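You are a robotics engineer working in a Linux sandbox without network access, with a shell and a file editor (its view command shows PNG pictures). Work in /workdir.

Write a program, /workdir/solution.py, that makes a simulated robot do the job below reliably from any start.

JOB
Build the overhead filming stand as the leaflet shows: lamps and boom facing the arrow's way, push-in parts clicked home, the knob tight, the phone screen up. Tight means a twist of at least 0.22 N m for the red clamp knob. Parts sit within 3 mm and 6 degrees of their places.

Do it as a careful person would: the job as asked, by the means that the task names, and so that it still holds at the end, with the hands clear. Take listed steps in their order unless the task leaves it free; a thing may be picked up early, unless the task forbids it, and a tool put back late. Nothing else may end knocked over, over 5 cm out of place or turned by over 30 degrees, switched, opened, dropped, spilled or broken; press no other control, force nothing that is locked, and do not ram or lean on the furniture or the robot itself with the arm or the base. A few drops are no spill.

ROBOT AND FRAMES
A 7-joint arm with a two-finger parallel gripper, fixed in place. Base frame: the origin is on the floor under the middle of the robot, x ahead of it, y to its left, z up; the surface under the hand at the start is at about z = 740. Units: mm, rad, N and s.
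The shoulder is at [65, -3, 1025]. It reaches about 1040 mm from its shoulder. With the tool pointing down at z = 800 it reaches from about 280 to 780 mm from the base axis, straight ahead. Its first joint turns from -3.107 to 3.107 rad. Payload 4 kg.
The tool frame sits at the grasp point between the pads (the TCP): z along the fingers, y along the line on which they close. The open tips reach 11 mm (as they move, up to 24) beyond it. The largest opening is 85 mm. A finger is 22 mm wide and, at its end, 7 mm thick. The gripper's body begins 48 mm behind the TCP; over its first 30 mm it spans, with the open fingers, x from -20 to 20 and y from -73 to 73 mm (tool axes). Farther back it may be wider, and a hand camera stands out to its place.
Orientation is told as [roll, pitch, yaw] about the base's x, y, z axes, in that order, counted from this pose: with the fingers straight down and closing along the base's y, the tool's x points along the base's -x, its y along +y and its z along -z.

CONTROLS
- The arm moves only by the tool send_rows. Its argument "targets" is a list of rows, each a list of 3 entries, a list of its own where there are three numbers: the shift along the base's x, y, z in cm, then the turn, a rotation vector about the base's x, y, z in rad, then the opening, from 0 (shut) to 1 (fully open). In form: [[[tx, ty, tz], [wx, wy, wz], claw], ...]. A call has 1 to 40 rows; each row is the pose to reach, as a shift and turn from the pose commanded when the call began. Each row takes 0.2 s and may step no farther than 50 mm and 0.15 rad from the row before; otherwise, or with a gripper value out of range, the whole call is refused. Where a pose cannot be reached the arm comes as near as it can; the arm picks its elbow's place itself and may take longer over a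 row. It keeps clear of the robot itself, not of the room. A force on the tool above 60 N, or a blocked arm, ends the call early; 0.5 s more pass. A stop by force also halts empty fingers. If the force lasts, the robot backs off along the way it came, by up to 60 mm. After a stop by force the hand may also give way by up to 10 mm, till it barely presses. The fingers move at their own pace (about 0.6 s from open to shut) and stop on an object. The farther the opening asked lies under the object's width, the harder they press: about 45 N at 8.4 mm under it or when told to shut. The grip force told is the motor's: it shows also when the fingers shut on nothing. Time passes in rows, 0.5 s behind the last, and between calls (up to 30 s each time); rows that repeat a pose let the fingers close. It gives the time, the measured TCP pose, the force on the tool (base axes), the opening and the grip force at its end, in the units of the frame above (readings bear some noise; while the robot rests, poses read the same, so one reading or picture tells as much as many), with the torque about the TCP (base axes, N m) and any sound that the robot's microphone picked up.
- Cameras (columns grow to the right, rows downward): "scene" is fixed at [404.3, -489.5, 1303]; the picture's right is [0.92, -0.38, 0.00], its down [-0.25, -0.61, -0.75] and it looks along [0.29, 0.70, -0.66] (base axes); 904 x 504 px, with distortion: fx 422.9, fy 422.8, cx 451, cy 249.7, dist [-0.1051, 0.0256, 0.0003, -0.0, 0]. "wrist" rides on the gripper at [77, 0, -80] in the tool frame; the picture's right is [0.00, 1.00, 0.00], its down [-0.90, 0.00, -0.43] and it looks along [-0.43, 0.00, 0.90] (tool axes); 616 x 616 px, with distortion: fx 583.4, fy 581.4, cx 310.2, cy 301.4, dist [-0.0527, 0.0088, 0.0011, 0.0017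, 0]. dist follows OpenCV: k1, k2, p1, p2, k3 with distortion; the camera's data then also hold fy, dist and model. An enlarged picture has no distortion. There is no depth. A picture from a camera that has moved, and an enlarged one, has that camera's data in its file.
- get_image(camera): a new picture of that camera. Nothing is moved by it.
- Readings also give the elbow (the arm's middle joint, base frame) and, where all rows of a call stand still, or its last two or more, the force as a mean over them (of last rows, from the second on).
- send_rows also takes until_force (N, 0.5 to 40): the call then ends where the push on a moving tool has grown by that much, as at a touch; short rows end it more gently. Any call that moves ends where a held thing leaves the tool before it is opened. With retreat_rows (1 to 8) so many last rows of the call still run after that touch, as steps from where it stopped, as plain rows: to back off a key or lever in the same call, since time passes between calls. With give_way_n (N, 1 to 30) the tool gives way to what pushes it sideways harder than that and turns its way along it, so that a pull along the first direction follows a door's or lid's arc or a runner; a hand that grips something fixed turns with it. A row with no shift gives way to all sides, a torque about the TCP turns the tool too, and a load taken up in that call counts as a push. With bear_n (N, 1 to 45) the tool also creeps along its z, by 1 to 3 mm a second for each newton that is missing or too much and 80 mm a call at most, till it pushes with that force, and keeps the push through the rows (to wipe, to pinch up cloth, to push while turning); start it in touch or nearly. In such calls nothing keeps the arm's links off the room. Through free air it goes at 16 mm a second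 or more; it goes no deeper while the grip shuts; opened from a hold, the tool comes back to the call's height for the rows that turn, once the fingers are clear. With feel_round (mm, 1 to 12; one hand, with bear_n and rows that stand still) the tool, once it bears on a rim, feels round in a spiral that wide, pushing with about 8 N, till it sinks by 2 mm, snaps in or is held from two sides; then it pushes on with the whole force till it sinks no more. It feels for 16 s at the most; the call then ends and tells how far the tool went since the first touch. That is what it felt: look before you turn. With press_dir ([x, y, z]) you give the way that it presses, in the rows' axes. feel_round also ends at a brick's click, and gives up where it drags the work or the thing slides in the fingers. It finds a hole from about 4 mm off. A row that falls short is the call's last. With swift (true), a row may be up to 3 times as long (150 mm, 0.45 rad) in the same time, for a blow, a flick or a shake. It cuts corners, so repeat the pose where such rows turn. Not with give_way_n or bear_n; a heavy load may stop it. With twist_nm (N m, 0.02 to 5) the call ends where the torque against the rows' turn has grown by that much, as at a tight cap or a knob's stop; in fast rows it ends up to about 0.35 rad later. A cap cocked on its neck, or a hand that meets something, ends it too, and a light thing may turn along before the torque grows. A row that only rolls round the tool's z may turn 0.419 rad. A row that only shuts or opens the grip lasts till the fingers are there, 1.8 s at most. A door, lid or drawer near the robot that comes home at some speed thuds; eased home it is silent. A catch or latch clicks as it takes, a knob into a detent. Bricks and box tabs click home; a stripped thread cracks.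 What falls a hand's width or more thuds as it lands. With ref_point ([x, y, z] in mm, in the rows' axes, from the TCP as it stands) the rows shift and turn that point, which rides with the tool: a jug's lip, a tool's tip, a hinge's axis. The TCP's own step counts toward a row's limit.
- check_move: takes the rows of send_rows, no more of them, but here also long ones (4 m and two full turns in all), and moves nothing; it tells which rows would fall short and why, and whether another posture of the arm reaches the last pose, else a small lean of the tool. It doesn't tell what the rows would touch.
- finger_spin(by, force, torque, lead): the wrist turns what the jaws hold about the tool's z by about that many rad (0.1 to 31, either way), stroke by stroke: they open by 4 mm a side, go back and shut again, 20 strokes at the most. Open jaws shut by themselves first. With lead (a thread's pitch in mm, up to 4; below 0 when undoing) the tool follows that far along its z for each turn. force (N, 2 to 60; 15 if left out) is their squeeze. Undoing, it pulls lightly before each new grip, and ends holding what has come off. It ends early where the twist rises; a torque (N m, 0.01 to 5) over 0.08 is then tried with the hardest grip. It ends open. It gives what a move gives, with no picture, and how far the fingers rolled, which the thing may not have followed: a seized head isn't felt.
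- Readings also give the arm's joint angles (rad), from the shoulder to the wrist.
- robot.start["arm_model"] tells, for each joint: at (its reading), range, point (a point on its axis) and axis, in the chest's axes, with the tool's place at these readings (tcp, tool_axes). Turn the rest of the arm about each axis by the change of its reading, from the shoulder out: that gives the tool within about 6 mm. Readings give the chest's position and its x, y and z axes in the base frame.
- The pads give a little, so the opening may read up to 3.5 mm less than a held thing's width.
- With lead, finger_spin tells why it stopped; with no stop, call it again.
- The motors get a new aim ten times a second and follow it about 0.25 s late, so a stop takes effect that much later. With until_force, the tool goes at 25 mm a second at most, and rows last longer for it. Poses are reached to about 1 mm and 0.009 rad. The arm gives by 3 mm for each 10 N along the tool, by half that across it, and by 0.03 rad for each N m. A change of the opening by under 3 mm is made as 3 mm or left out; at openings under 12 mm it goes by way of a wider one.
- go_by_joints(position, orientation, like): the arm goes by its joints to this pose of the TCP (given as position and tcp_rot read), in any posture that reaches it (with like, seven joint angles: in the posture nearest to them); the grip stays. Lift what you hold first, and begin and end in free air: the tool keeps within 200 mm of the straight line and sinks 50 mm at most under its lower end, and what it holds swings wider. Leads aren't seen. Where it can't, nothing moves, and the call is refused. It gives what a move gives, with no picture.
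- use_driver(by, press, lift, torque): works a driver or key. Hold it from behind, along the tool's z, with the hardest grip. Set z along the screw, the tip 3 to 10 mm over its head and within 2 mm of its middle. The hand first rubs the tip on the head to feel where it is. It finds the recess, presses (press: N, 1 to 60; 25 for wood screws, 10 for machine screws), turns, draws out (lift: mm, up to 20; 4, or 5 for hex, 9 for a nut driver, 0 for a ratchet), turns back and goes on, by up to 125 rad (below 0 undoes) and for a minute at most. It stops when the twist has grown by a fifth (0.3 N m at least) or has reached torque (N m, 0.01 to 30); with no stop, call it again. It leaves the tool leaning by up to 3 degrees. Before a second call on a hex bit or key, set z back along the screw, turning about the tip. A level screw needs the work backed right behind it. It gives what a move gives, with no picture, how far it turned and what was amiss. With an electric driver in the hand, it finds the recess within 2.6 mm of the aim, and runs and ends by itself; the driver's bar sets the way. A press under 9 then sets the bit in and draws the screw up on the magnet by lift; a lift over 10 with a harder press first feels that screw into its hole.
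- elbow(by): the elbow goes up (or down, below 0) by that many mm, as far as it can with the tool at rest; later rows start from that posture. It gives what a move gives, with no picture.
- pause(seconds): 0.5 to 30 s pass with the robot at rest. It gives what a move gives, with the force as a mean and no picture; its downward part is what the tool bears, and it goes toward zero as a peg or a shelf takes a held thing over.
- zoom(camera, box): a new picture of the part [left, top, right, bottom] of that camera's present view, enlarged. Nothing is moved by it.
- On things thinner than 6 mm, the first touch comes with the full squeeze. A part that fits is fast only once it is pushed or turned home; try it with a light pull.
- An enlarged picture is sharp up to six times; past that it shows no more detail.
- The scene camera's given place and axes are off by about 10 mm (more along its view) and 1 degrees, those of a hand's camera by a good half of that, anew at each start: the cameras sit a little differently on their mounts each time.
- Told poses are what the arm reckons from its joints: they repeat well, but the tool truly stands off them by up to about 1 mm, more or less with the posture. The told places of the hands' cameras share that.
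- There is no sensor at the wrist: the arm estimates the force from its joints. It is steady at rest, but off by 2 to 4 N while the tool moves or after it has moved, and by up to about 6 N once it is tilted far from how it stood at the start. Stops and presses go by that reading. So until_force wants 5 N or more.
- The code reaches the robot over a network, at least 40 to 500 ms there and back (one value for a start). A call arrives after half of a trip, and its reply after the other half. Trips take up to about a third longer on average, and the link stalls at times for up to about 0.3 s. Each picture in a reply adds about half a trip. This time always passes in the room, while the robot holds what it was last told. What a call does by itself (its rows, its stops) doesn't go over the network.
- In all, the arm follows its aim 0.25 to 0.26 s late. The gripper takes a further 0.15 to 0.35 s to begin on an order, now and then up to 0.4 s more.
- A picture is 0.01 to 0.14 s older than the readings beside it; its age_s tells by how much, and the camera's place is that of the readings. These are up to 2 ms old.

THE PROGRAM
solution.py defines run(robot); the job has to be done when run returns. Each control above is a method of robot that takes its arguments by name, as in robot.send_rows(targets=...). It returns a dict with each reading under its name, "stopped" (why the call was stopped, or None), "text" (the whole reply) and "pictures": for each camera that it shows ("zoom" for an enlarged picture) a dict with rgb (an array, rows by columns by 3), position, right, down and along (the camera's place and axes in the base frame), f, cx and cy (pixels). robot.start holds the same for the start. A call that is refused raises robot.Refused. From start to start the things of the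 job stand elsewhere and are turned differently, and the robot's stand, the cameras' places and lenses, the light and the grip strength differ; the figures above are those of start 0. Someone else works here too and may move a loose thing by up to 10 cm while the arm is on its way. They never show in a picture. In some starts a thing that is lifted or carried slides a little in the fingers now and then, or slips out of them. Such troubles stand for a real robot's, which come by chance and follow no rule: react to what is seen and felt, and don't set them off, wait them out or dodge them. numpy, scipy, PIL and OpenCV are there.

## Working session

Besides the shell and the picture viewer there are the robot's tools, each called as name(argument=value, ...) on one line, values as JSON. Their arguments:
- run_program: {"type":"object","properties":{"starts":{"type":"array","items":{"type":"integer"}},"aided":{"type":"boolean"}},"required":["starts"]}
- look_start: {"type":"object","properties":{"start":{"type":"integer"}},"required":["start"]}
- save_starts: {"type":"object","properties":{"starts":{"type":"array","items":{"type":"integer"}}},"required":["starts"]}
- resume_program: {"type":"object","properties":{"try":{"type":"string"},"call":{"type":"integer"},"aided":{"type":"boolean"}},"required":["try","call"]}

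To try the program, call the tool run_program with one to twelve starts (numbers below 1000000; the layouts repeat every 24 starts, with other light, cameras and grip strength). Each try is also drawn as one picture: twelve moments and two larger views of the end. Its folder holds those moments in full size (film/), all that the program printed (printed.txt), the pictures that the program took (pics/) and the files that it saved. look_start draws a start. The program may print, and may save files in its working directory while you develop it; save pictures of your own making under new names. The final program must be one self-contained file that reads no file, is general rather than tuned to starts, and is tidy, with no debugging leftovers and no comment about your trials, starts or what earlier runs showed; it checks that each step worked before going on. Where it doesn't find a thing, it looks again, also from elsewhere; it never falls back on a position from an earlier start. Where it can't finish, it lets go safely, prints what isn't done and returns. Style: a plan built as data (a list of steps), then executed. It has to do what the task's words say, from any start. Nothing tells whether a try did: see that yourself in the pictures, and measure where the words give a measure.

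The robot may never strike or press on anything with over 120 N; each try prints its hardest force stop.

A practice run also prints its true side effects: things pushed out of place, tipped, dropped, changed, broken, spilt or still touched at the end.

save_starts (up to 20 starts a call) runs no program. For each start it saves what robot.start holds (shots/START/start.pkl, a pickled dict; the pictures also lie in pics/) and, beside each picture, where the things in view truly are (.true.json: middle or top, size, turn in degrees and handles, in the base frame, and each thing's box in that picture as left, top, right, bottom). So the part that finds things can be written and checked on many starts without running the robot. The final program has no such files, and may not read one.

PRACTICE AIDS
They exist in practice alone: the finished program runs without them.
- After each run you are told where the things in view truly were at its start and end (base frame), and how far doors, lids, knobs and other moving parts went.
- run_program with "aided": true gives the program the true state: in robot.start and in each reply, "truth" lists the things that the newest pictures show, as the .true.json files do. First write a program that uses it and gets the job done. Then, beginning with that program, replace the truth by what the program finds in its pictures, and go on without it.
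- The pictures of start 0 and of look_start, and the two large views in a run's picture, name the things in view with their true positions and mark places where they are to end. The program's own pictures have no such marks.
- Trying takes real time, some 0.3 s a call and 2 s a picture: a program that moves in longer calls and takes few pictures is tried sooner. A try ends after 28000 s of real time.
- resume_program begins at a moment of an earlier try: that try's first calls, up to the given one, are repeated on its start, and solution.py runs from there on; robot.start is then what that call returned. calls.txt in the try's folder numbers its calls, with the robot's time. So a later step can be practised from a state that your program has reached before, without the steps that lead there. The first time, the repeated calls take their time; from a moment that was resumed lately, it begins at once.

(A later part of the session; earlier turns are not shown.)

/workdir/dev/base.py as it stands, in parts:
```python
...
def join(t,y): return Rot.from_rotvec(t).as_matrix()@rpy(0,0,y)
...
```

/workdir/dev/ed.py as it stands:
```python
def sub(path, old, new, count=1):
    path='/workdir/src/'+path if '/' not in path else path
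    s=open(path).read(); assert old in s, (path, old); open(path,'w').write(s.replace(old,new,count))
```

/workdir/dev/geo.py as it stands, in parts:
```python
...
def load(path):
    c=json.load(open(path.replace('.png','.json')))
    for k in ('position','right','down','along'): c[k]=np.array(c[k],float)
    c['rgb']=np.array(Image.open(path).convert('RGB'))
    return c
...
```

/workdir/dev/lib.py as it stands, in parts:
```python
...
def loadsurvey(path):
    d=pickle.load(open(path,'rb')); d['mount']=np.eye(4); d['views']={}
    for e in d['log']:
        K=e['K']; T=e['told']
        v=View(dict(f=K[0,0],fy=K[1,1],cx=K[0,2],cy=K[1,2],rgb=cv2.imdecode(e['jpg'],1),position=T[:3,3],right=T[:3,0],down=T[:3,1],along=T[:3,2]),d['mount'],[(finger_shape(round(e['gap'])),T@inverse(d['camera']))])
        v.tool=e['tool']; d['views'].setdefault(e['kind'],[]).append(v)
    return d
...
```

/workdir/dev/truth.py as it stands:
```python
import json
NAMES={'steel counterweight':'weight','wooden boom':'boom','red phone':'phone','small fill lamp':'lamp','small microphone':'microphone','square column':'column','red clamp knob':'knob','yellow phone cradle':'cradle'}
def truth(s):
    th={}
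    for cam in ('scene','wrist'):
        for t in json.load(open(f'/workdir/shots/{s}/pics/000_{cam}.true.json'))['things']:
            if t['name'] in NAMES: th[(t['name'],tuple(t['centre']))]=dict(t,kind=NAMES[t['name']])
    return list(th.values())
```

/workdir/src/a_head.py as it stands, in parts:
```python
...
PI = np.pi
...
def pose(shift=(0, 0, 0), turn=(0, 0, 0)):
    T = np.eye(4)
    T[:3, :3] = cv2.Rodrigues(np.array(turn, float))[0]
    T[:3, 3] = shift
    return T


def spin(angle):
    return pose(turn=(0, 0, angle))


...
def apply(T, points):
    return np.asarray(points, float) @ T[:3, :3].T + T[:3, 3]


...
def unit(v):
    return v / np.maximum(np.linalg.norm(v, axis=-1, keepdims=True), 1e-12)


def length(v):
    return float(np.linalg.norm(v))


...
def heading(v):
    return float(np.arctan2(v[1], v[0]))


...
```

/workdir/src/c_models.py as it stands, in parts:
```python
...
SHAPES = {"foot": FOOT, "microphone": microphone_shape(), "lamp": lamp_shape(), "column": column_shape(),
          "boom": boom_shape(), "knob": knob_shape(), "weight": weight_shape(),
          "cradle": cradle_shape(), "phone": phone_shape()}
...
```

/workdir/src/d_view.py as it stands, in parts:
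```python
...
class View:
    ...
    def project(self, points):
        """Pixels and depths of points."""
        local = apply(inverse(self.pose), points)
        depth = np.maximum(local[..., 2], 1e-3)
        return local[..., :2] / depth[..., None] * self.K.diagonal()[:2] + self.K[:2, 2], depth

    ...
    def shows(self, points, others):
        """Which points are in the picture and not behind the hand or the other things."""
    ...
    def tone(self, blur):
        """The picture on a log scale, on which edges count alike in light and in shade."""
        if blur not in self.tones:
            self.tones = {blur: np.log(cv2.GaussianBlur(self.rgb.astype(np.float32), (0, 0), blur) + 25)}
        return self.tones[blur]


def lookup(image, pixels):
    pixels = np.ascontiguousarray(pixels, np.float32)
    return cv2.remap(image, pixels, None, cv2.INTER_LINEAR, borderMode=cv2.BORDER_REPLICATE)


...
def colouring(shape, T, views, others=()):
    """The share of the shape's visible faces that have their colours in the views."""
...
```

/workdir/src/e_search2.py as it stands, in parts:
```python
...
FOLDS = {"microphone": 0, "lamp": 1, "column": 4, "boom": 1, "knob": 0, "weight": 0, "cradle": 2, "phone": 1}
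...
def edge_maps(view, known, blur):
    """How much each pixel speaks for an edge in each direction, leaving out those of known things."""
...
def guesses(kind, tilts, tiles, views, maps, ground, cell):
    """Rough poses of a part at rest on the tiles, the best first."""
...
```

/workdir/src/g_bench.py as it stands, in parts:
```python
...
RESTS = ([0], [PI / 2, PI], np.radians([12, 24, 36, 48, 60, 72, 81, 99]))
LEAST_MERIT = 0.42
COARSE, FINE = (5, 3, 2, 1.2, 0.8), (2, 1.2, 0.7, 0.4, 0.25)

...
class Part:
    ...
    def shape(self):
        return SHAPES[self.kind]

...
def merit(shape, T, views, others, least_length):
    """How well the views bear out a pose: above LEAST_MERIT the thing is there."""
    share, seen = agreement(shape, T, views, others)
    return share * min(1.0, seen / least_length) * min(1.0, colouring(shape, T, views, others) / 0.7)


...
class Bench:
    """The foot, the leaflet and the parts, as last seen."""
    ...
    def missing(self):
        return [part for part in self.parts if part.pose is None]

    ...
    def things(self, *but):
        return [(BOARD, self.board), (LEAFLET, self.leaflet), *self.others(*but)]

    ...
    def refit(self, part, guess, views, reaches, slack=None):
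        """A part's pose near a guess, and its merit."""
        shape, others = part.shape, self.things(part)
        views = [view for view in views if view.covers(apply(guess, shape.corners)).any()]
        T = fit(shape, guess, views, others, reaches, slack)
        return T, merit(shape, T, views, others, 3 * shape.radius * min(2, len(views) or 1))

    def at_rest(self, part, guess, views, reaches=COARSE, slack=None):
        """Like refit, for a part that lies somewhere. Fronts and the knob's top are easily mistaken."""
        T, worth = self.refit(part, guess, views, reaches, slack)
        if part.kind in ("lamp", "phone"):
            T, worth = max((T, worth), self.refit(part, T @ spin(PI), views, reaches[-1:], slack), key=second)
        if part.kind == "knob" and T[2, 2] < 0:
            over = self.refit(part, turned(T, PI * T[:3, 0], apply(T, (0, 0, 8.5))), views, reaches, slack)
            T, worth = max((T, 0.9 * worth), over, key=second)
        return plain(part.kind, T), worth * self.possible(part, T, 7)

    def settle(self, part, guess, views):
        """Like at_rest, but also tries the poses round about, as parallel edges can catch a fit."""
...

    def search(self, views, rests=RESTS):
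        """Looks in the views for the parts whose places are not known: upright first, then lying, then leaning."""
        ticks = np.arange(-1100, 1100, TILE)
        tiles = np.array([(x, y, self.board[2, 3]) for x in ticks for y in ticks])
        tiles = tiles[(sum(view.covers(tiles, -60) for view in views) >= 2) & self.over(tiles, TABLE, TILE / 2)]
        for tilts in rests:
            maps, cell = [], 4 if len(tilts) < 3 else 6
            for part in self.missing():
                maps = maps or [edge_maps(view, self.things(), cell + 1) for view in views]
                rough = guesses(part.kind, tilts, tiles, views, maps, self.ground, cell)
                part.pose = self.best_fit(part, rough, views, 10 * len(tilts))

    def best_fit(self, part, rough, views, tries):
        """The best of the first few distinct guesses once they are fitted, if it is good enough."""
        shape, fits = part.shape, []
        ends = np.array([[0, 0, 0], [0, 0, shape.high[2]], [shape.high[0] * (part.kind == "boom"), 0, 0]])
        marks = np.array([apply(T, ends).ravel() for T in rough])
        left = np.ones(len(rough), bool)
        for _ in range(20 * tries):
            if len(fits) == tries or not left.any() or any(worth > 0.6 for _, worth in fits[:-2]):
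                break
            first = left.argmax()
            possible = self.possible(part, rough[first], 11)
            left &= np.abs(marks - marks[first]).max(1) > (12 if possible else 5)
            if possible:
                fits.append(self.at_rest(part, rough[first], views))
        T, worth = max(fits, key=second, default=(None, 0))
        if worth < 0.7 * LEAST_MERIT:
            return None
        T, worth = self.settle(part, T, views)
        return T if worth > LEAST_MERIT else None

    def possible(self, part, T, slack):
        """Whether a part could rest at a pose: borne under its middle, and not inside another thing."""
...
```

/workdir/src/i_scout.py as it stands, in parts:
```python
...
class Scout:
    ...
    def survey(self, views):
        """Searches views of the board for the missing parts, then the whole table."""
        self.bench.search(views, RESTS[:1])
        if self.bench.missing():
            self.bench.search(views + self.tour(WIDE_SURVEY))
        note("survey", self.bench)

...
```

View /tmp/a.png

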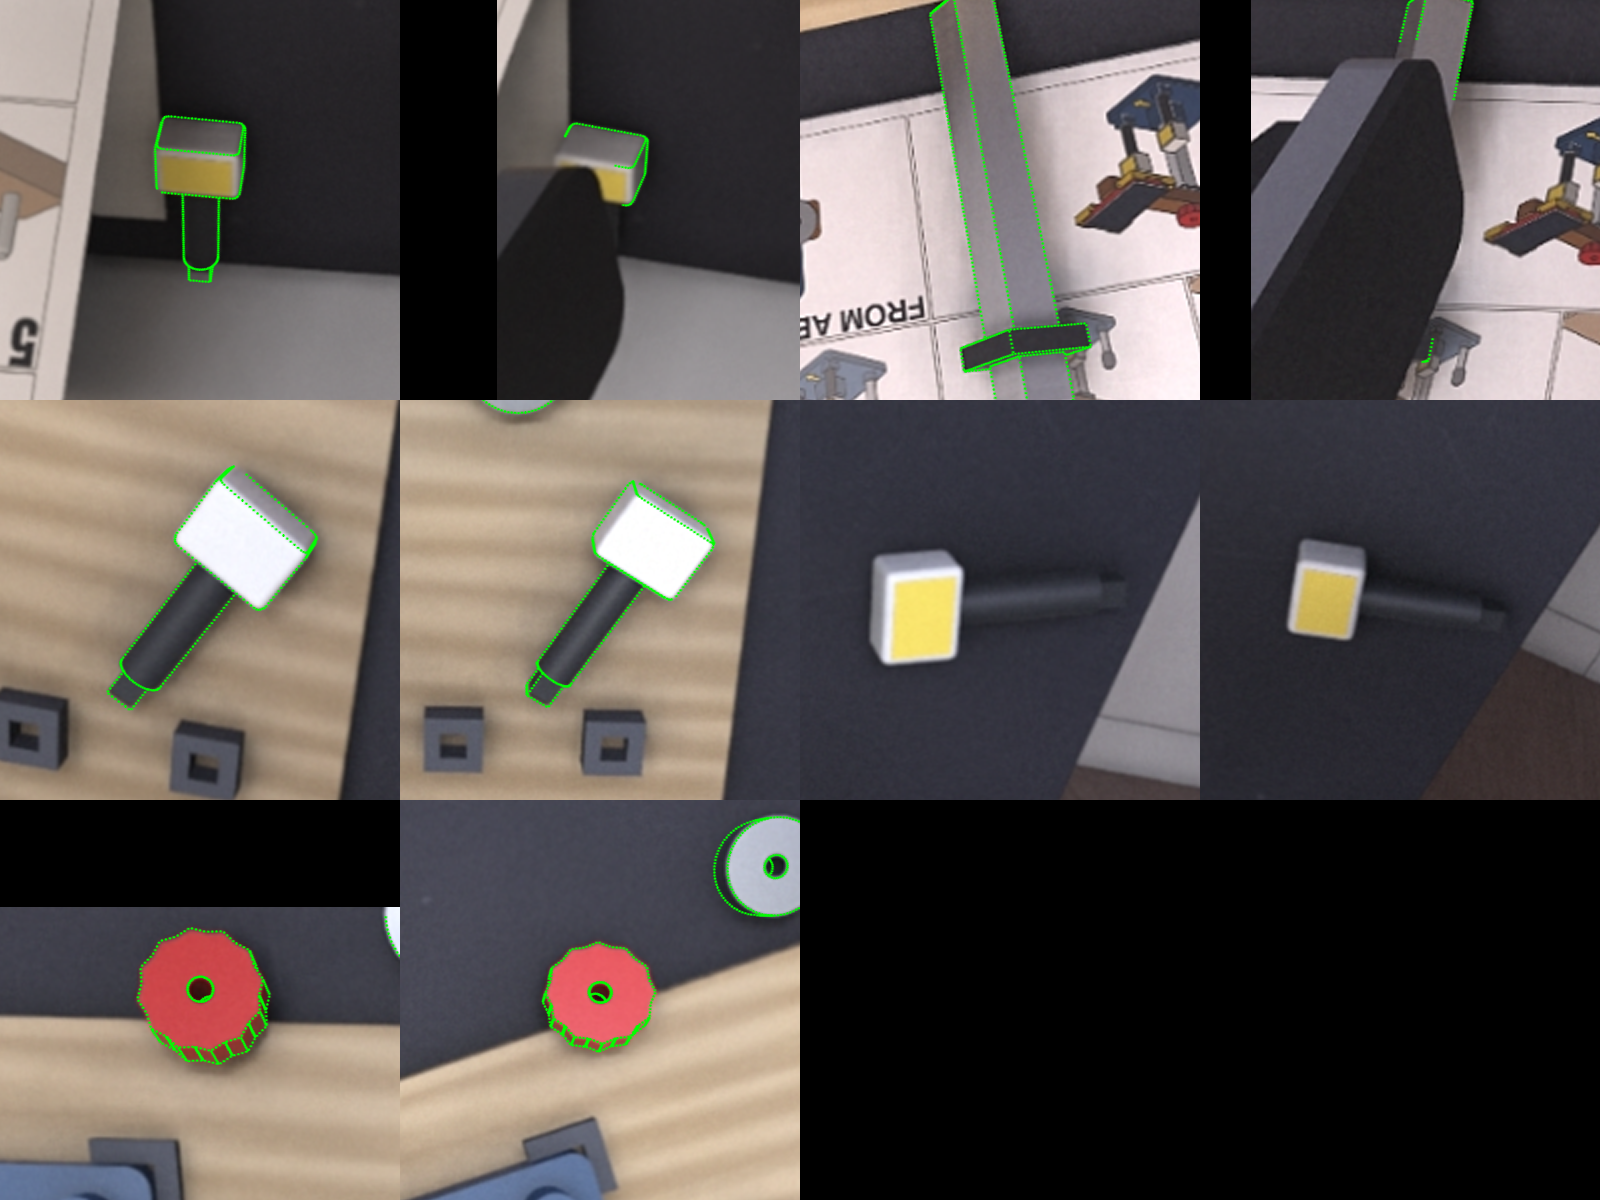

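```bash
cd /workdir; cat > /tmp/e3.py <<'EOF'
exec(open('dev/ed.py').read())
sub('g_bench.py', '''        if part.kind in ("lamp", "phone"):
            T, worth = max((T, worth), self.refit(part, T @ spin(PI), views, reaches[-1:], slack), key=second)
''', '''        if part.kind in ("lamp", "phone"):
            others = self.things(part)
            T, worth = max((T, worth), self.refit(part, T @ spin(PI), views, reaches[-1:], slack),
                           key=lambda found: found[1] + 2 * colouring(part.shape, found[0], views, others))
''')
sub('g_bench.py', 'LEAST_MERIT = 0.42\n', 'LEAST_MERIT, GOOD_MERIT = 0.42, 0.5\n')
sub('g_bench.py', '''        for tilts in rests:
            maps, cell = [], 4 if len(tilts) < 3 else 6
            for part in self.missing():
                maps = maps or [edge_maps(view, self.things(), cell + 1) for view in views]
                rough = guesses(part.kind, tilts, tiles, views, maps, self.ground, cell)
                part.pose = self.best_fit(part, rough, views, 10 * len(tilts))
''', '''        doubtful = []
        for tilts in rests:
            maps, cell = [], 4 if len(tilts) < 3 else 6
            for part in self.missing():
                maps = maps or [edge_maps(view, self.things(), cell + 1) for view in views]
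                rough = guesses(part.kind, tilts, tiles, views, maps, self.ground, cell)
                T, worth = self.best_fit(part, rough, views, 10 * len(tilts))
                note("found", part.kind, len(tilts), worth, T is not None and apply(T, part.shape.middle))
                part.pose = T if worth > GOOD_MERIT else None
                doubtful.append((worth, part, T))
        for worth, part, T in sorted(doubtful, key=lambda found: -found[0]):
            if worth > least and part.pose is None and self.possible(part, T, 7):
                part.pose = T
''')
sub('g_bench.py', 'def search(self, views, rests=RESTS):', 'def search(self, views, rests=RESTS, least=LEAST_MERIT):')
sub('g_bench.py', '''"""The best of the first few distinct guesses once they are fitted, if it is good enough."""''', '''"""The best of the first few distinct guesses once they are fitted, and its merit."""''')
sub('g_bench.py', '''        if worth < 0.7 * LEAST_MERIT:
            return None
        T, worth = self.settle(part, T, views)
        return T if worth > LEAST_MERIT else None
''', '''        return self.settle(part, T, views) if worth > 0.6 * LEAST_MERIT else (T, worth)
''')
sub('i_scout.py', 'self.bench.search(views, RESTS[:1])', 'self.bench.search(views, RESTS[:1], GOOD_MERIT)')
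EOF
python3 /tmp/e3.py
cat > dev/t11.py <<'EOF'
exec(open('/workdir/dev/lib.py').read()); exec(open('/workdir/dev/truth.py').read())
import time
L_=[]
def note(*a): L_.append(f"{a[1][:3]}{a[2]}:{a[3]:.2f}")
C=pickle.load(open('dev/calib.pkl','rb'))
for s in map(int,sys.argv[1:]):
    d=loadsurvey(f'runs/008_start{s}/survey.pkl'); F,m,L=C[s]; d['mount'][:]=m
    V=d['views']['survey']; b=Bench(F); b.leaflet=L; L_.clear()
    t=time.time(); b.search(V,RESTS[:1],GOOD_MERIT); log=[round(time.time()-t,1)]
    if any(p.pose is None for p in b.parts):
        V=V+d['views']['wide']; L_.append('|')
        t=time.time(); b.search(V); log.append((round(time.time()-t,1),sum(p.pose is None for p in b.parts)))
    print('start',s,log,' '.join(L_))
    for p in b.parts[1:]:
        if p.pose is None: print('   ',p.kind,'MISSING'); continue
        T,me=b.refit(p,p.pose,V,(1.2,.8))
        tr=min((x for x in truth(s) if x['kind']==p.kind),key=lambda x:length(p.middle-x['centre']))
        e=p.middle-tr['centre']; dy=(np.degrees(heading(p.pose[:3,0]))-tr['yaw']+180)%360-180; tl=np.degrees(np.arccos(min(1,p.pose[2,2])))
        if FOLDS[p.kind]==0: dy=0
        elif FOLDS[p.kind]>1: n=360/FOLDS[p.kind]; dy=(dy+n/2)%n-n/2
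        if length(e)>2 or abs(dy)>3 or abs(tl-tr['tilt'])>2.5 or me<.5: print('    %-10s merit %.2f err %s dyaw %.1f tilt %.1f (%d) xz %.1f'%(p.kind,me,e.round(1),dy,tl,tr['tilt'],p.pose[2,0]))
    pickle.dump([(p.kind,p.pose) for p in b.parts],open(f'dev/bench{s}.pkl','wb'))
EOF
export OMP_NUM_THREADS=1; (timeout 550 python3 dev/t11.py 0 1 2 3 4 5 > /tmp/o1 2>&1 &  timeout 550 python3 dev/t11.py 9 6 7 8 10 11 > /tmp/o2 2>&1; wait); cat /tmp/o1 /tmp/o2
```

```text
start 0 [28.3, (25.6, 0)] cra1:0.59 boo1:0.79 pho1:0.69 kno1:0.65 wei1:0.83 wei1:0.66 lam1:0.61 lam1:0.15 col1:0.54 mic1:0.60 | lam1:0.25 lam2:0.60
    boom       merit 0.81 err [-0.3 -0.9  2.3] dyaw 0.3 tilt 0.1 (0) xz 0.0
    weight     merit 0.66 err [-0.4 -1.   5.7] dyaw 0.0 tilt 6.5 (0) xz 0.1
    lamp       merit 0.60 err [ 1.7 -0.7  1.8] dyaw 0.6 tilt 3.5 (0) xz 0.1
    lamp       merit 0.60 err [ 202.4 -132.8  -32.4] dyaw -50.3 tilt 90.0 (0) xz 1.0
    column     merit 0.55 err [-0.8 -0.3  2.1] dyaw 0.4 tilt 0.0 (0) xz 0.0
start 1 [29.9] cra1:0.69 boo1:0.83 pho1:0.75 kno1:0.69 wei1:0.89 wei1:0.72 lam1:0.62 lam1:0.60 col1:0.68 mic1:0.62
start 2 [26.1, (79.4, 0)] cra1:0.68 boo1:0.79 pho1:0.77 kno1:0.69 wei1:0.90 wei1:0.88 lam1:0.68 lam1:0.66 col1:0.00 mic1:0.71 | col1:0.36 col2:0.22 col8:0.67
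    cradle     merit 0.68 err [-1.4 -1.3  0.9] dyaw 0.3 tilt 3.5 (3) xz -0.0
start 3 [30.1] cra1:0.61 boo1:0.79 pho1:0.69 kno1:0.59 wei1:0.84 wei1:0.68 lam1:0.63 lam1:0.60 col1:0.59 mic1:0.59
start 4 [32.0] cra1:0.56 boo1:0.77 pho1:0.71 kno1:0.64 wei1:0.79 wei1:0.67 lam1:0.56 lam1:0.56 col1:0.54 mic1:0.54
start 5 [27.3] cra1:0.66 boo1:0.77 pho1:0.71 kno1:0.58 wei1:0.85 wei1:0.68 lam1:0.65 lam1:0.57 col1:0.65 mic1:0.59
    cradle     merit 0.66 err [-1.8 -1.9  0.6] dyaw -0.3 tilt 4.7 (4) xz 0.0
    boom       merit 0.79 err [-1.6 -2.4  0.1] dyaw -0.4 tilt 0.1 (0) xz -0.0
    phone      merit 0.70 err [-2.2 -1.7 -0.5] dyaw -0.2 tilt 0.0 (0) xz -0.0
    weight     merit 0.86 err [-0.6 -1.8 -0.7] dyaw 0.0 tilt 0.0 (0) xz 0.0
    weight     merit 0.69 err [-0.2 -2.   0.2] dyaw 0.0 tilt 0.0 (0) xz 0.0
    lamp       merit 0.67 err [-0.  -2.5 -1.2] dyaw -0.4 tilt 0.0 (0) xz -0.0
    lamp       merit 0.55 err [-0.3 -1.9 -0.8] dyaw -179.0 tilt 1.6 (0) xz -0.0
    column     merit 0.65 err [-1.7 -1.9 -0.2] dyaw 0.1 tilt 0.0 (0) xz 0.0
    microphone merit 0.59 err [-2.1 -1.9 -0.3] dyaw 0.0 tilt 0.0 (0) xz 0.0
start 9 [27.5, (53.0, 0)] cra1:0.62 boo1:0.79 pho1:0.69 kno1:0.60 wei1:0.86 wei1:0.65 lam1:0.25 lam1:0.25 col1:0.60 mic1:0.58 | lam1:0.38 lam1:0.38 lam2:0.69 lam2:0.57
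    cradle     merit 0.62 err [-1.1  0.5  1.6] dyaw 0.4 tilt 0.0 (0) xz -0.0
    lamp       merit 0.69 err [-0.8 -0.5  0.1] dyaw -13.3 tilt 86.2 (87) xz -1.0
    lamp       merit 0.57 err [-0.6 -0.7  0.7] dyaw -3.9 tilt 85.0 (87) xz 1.0
start 6 [28.6] cra1:0.71 boo1:0.79 pho1:0.79 kno1:0.71 wei1:0.92 wei1:0.80 lam1:0.72 lam1:0.65 col1:0.63 mic1:0.61
    weight     merit 0.79 err [ 1.1 -0.9  1.6] dyaw 0.0 tilt 21.3 (22) xz 0.4
    lamp       merit 0.70 err [ 0.8 -1.   1.9] dyaw 0.2 tilt 1.2 (0) xz 0.0
start 7 [28.2] cra1:0.62 boo1:0.76 pho1:0.71 kno1:0.63 wei1:0.85 wei1:0.60 lam1:0.65 lam1:0.61 col1:0.60 mic1:0.56
    knob       merit 0.62 err [0.9 1.  1.6] dyaw 0.0 tilt 5.3 (0) xz 0.0
    lamp       merit 0.65 err [-0.1  1.2  1.9] dyaw 0.2 tilt 1.3 (0) xz 0.0
    lamp       merit 0.61 err [-0.4  1.3  1.6] dyaw -0.4 tilt 1.3 (0) xz -0.0
start 8 [30.6] cra1:0.58 boo1:0.77 pho1:0.71 kno1:0.65 wei1:0.85 wei1:0.84 lam1:0.60 lam1:0.58 col1:0.60 mic1:0.58
    lamp       merit 0.57 err [0.6 1.6 1.1] dyaw 0.2 tilt 1.6 (0) xz 0.0
start 10 [29.8] cra1:0.62 boo1:0.77 pho1:0.75 kno1:0.67 wei1:0.67 wei1:0.63 lam1:0.62 lam1:0.59 col1:0.61 mic1:0.58
    weight     merit 0.63 err [-0.2  0.1  0.4] dyaw 0.0 tilt 11.0 (15) xz 0.2
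start 11 [29.8, (10.1, 0)] cra1:0.64 boo1:0.79 pho1:0.03 kno1:0.63 wei1:0.84 wei1:0.72 lam1:0.66 lam1:0.60 col1:0.64 mic1:0.64 | pho1:0.73
    cradle     merit 0.63 err [ 0.7 -1.1  2. ] dyaw 0.2 tilt 2.2 (2) xz -0.0
    phone      merit 0.73 err [ 0.3 -0.5  2.1] dyaw 0.1 tilt 0.0 (0) xz -0.0
    knob       merit 0.63 err [ 0.8 -0.6  2.5] dyaw 0.0 tilt 0.0 (0) xz -0.0
    lamp       merit 0.56 err [-0.2 -1.4  2.1] dyaw 179.8 tilt 0.9 (0) xz -0.0
```

```bash
cd /workdir; cat > dev/t21.py <<'EOF'
exec(open('/workdir/dev/lib.py').read()); exec(open('/workdir/dev/truth.py').read())
C=pickle.load(open('dev/calib.pkl','rb'))
ims=[]
for s in range(12):
    d=loadsurvey(f'runs/008_start{s}/survey.pkl'); F,m,L=C[s]; d['mount'][:]=m
    P=pickle.load(open(f'dev/bench{s}.pkl','rb'))[-10:]
    V=d['views']['survey']
    for k,T in P:
        if k=='lamp':
            O=[(SHAPES[a],b) for a,b in P if b is not T]
            out=[]
            for U in (T,T@spin(PI)):
                out.append(round(colouring(SHAPES[k],U,V,O),2))
            for U in (T,T@spin(PI)):
                for v in V:
                    p=apply(U,[(11.5,y,z) for y in (-10,0,10) for z in (72,78,84)])
                    f=unit(v.pose[:3,3]-p[4])@U[:3,0]
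                    if f>0.25 and v.shows(p,O).all():
                        r,g,b=np.median(lookup(v.tone(.8),v.project(p)[0][None])[0],0); out.append(f"{'A' if U is T else 'B'}({r-g:.2f},{g-b:.2f},{g:.1f})")
            print(s,*out)
EOF
OMP_NUM_THREADS=1 python3 dev/t21.py
```

```text
0 1.0 0.75 B(0.04,-0.01,5.0) B(0.05,-0.01,4.9) B(0.04,-0.01,5.0)
0 0.94 0.77 A(0.14,0.61,5.1)
1 0.97 0.81 A(0.12,0.62,5.3) A(0.12,0.61,5.2) A(0.12,0.62,5.1)
1 0.94 0.94
2 0.98 0.8 A(0.14,0.58,5.1) A(0.15,0.59,4.9) A(0.15,0.60,4.9)
2 1.0 0.77 B(0.07,-0.03,5.2) B(0.07,-0.03,5.2) B(0.07,-0.02,5.2)
3 0.97 0.8 A(0.16,0.59,4.9) A(0.17,0.59,4.8) A(0.17,0.59,4.8)
3 0.97 0.82 A(0.17,0.62,5.0) A(0.18,0.61,5.1) A(0.18,0.59,5.1) A(0.18,0.62,4.9)
4 1.0 0.8 B(0.03,-0.02,5.1) B(0.04,-0.02,5.1) B(0.04,-0.02,5.1)
4 0.97 0.81 A(0.11,0.57,4.8) A(0.11,0.57,4.8)
5 0.96 0.88 B(0.04,-0.02,4.9)
5 0.93 0.94 B(0.11,0.48,4.7)
6 1.0 0.75 B(0.05,-0.07,5.1) B(0.05,-0.06,5.2)
6 0.95 0.89 B(0.07,-0.02,5.1)
7 1.0 0.77 B(0.06,-0.06,5.1) B(0.07,-0.04,5.0) B(0.08,-0.03,4.9)
7 0.98 0.78 A(0.18,0.61,5.0) A(0.18,0.61,5.0) A(0.18,0.61,4.9)
8 0.98 0.82 A(0.10,0.58,5.0) A(0.10,0.58,4.9) A(0.11,0.56,4.7)
8 1.0 0.79 B(0.03,-0.04,5.0) B(0.03,-0.04,5.0) B(0.03,-0.03,4.9)
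9 1.0 0.74 B(0.00,-0.00,5.6) B(-0.01,-0.03,5.6) B(-0.00,-0.00,5.6) B(-0.00,-0.00,5.6)
9 0.98 0.76 A(0.08,0.64,5.5) A(0.10,0.65,5.5)
10 0.96 0.89 A(0.12,0.55,4.9) B(0.03,-0.04,4.8)
10 0.96 0.82 A(0.12,0.55,4.8) A(0.12,0.56,4.9)
11 0.95 0.87 A(0.13,0.56,4.9)
11 0.94 0.94
```

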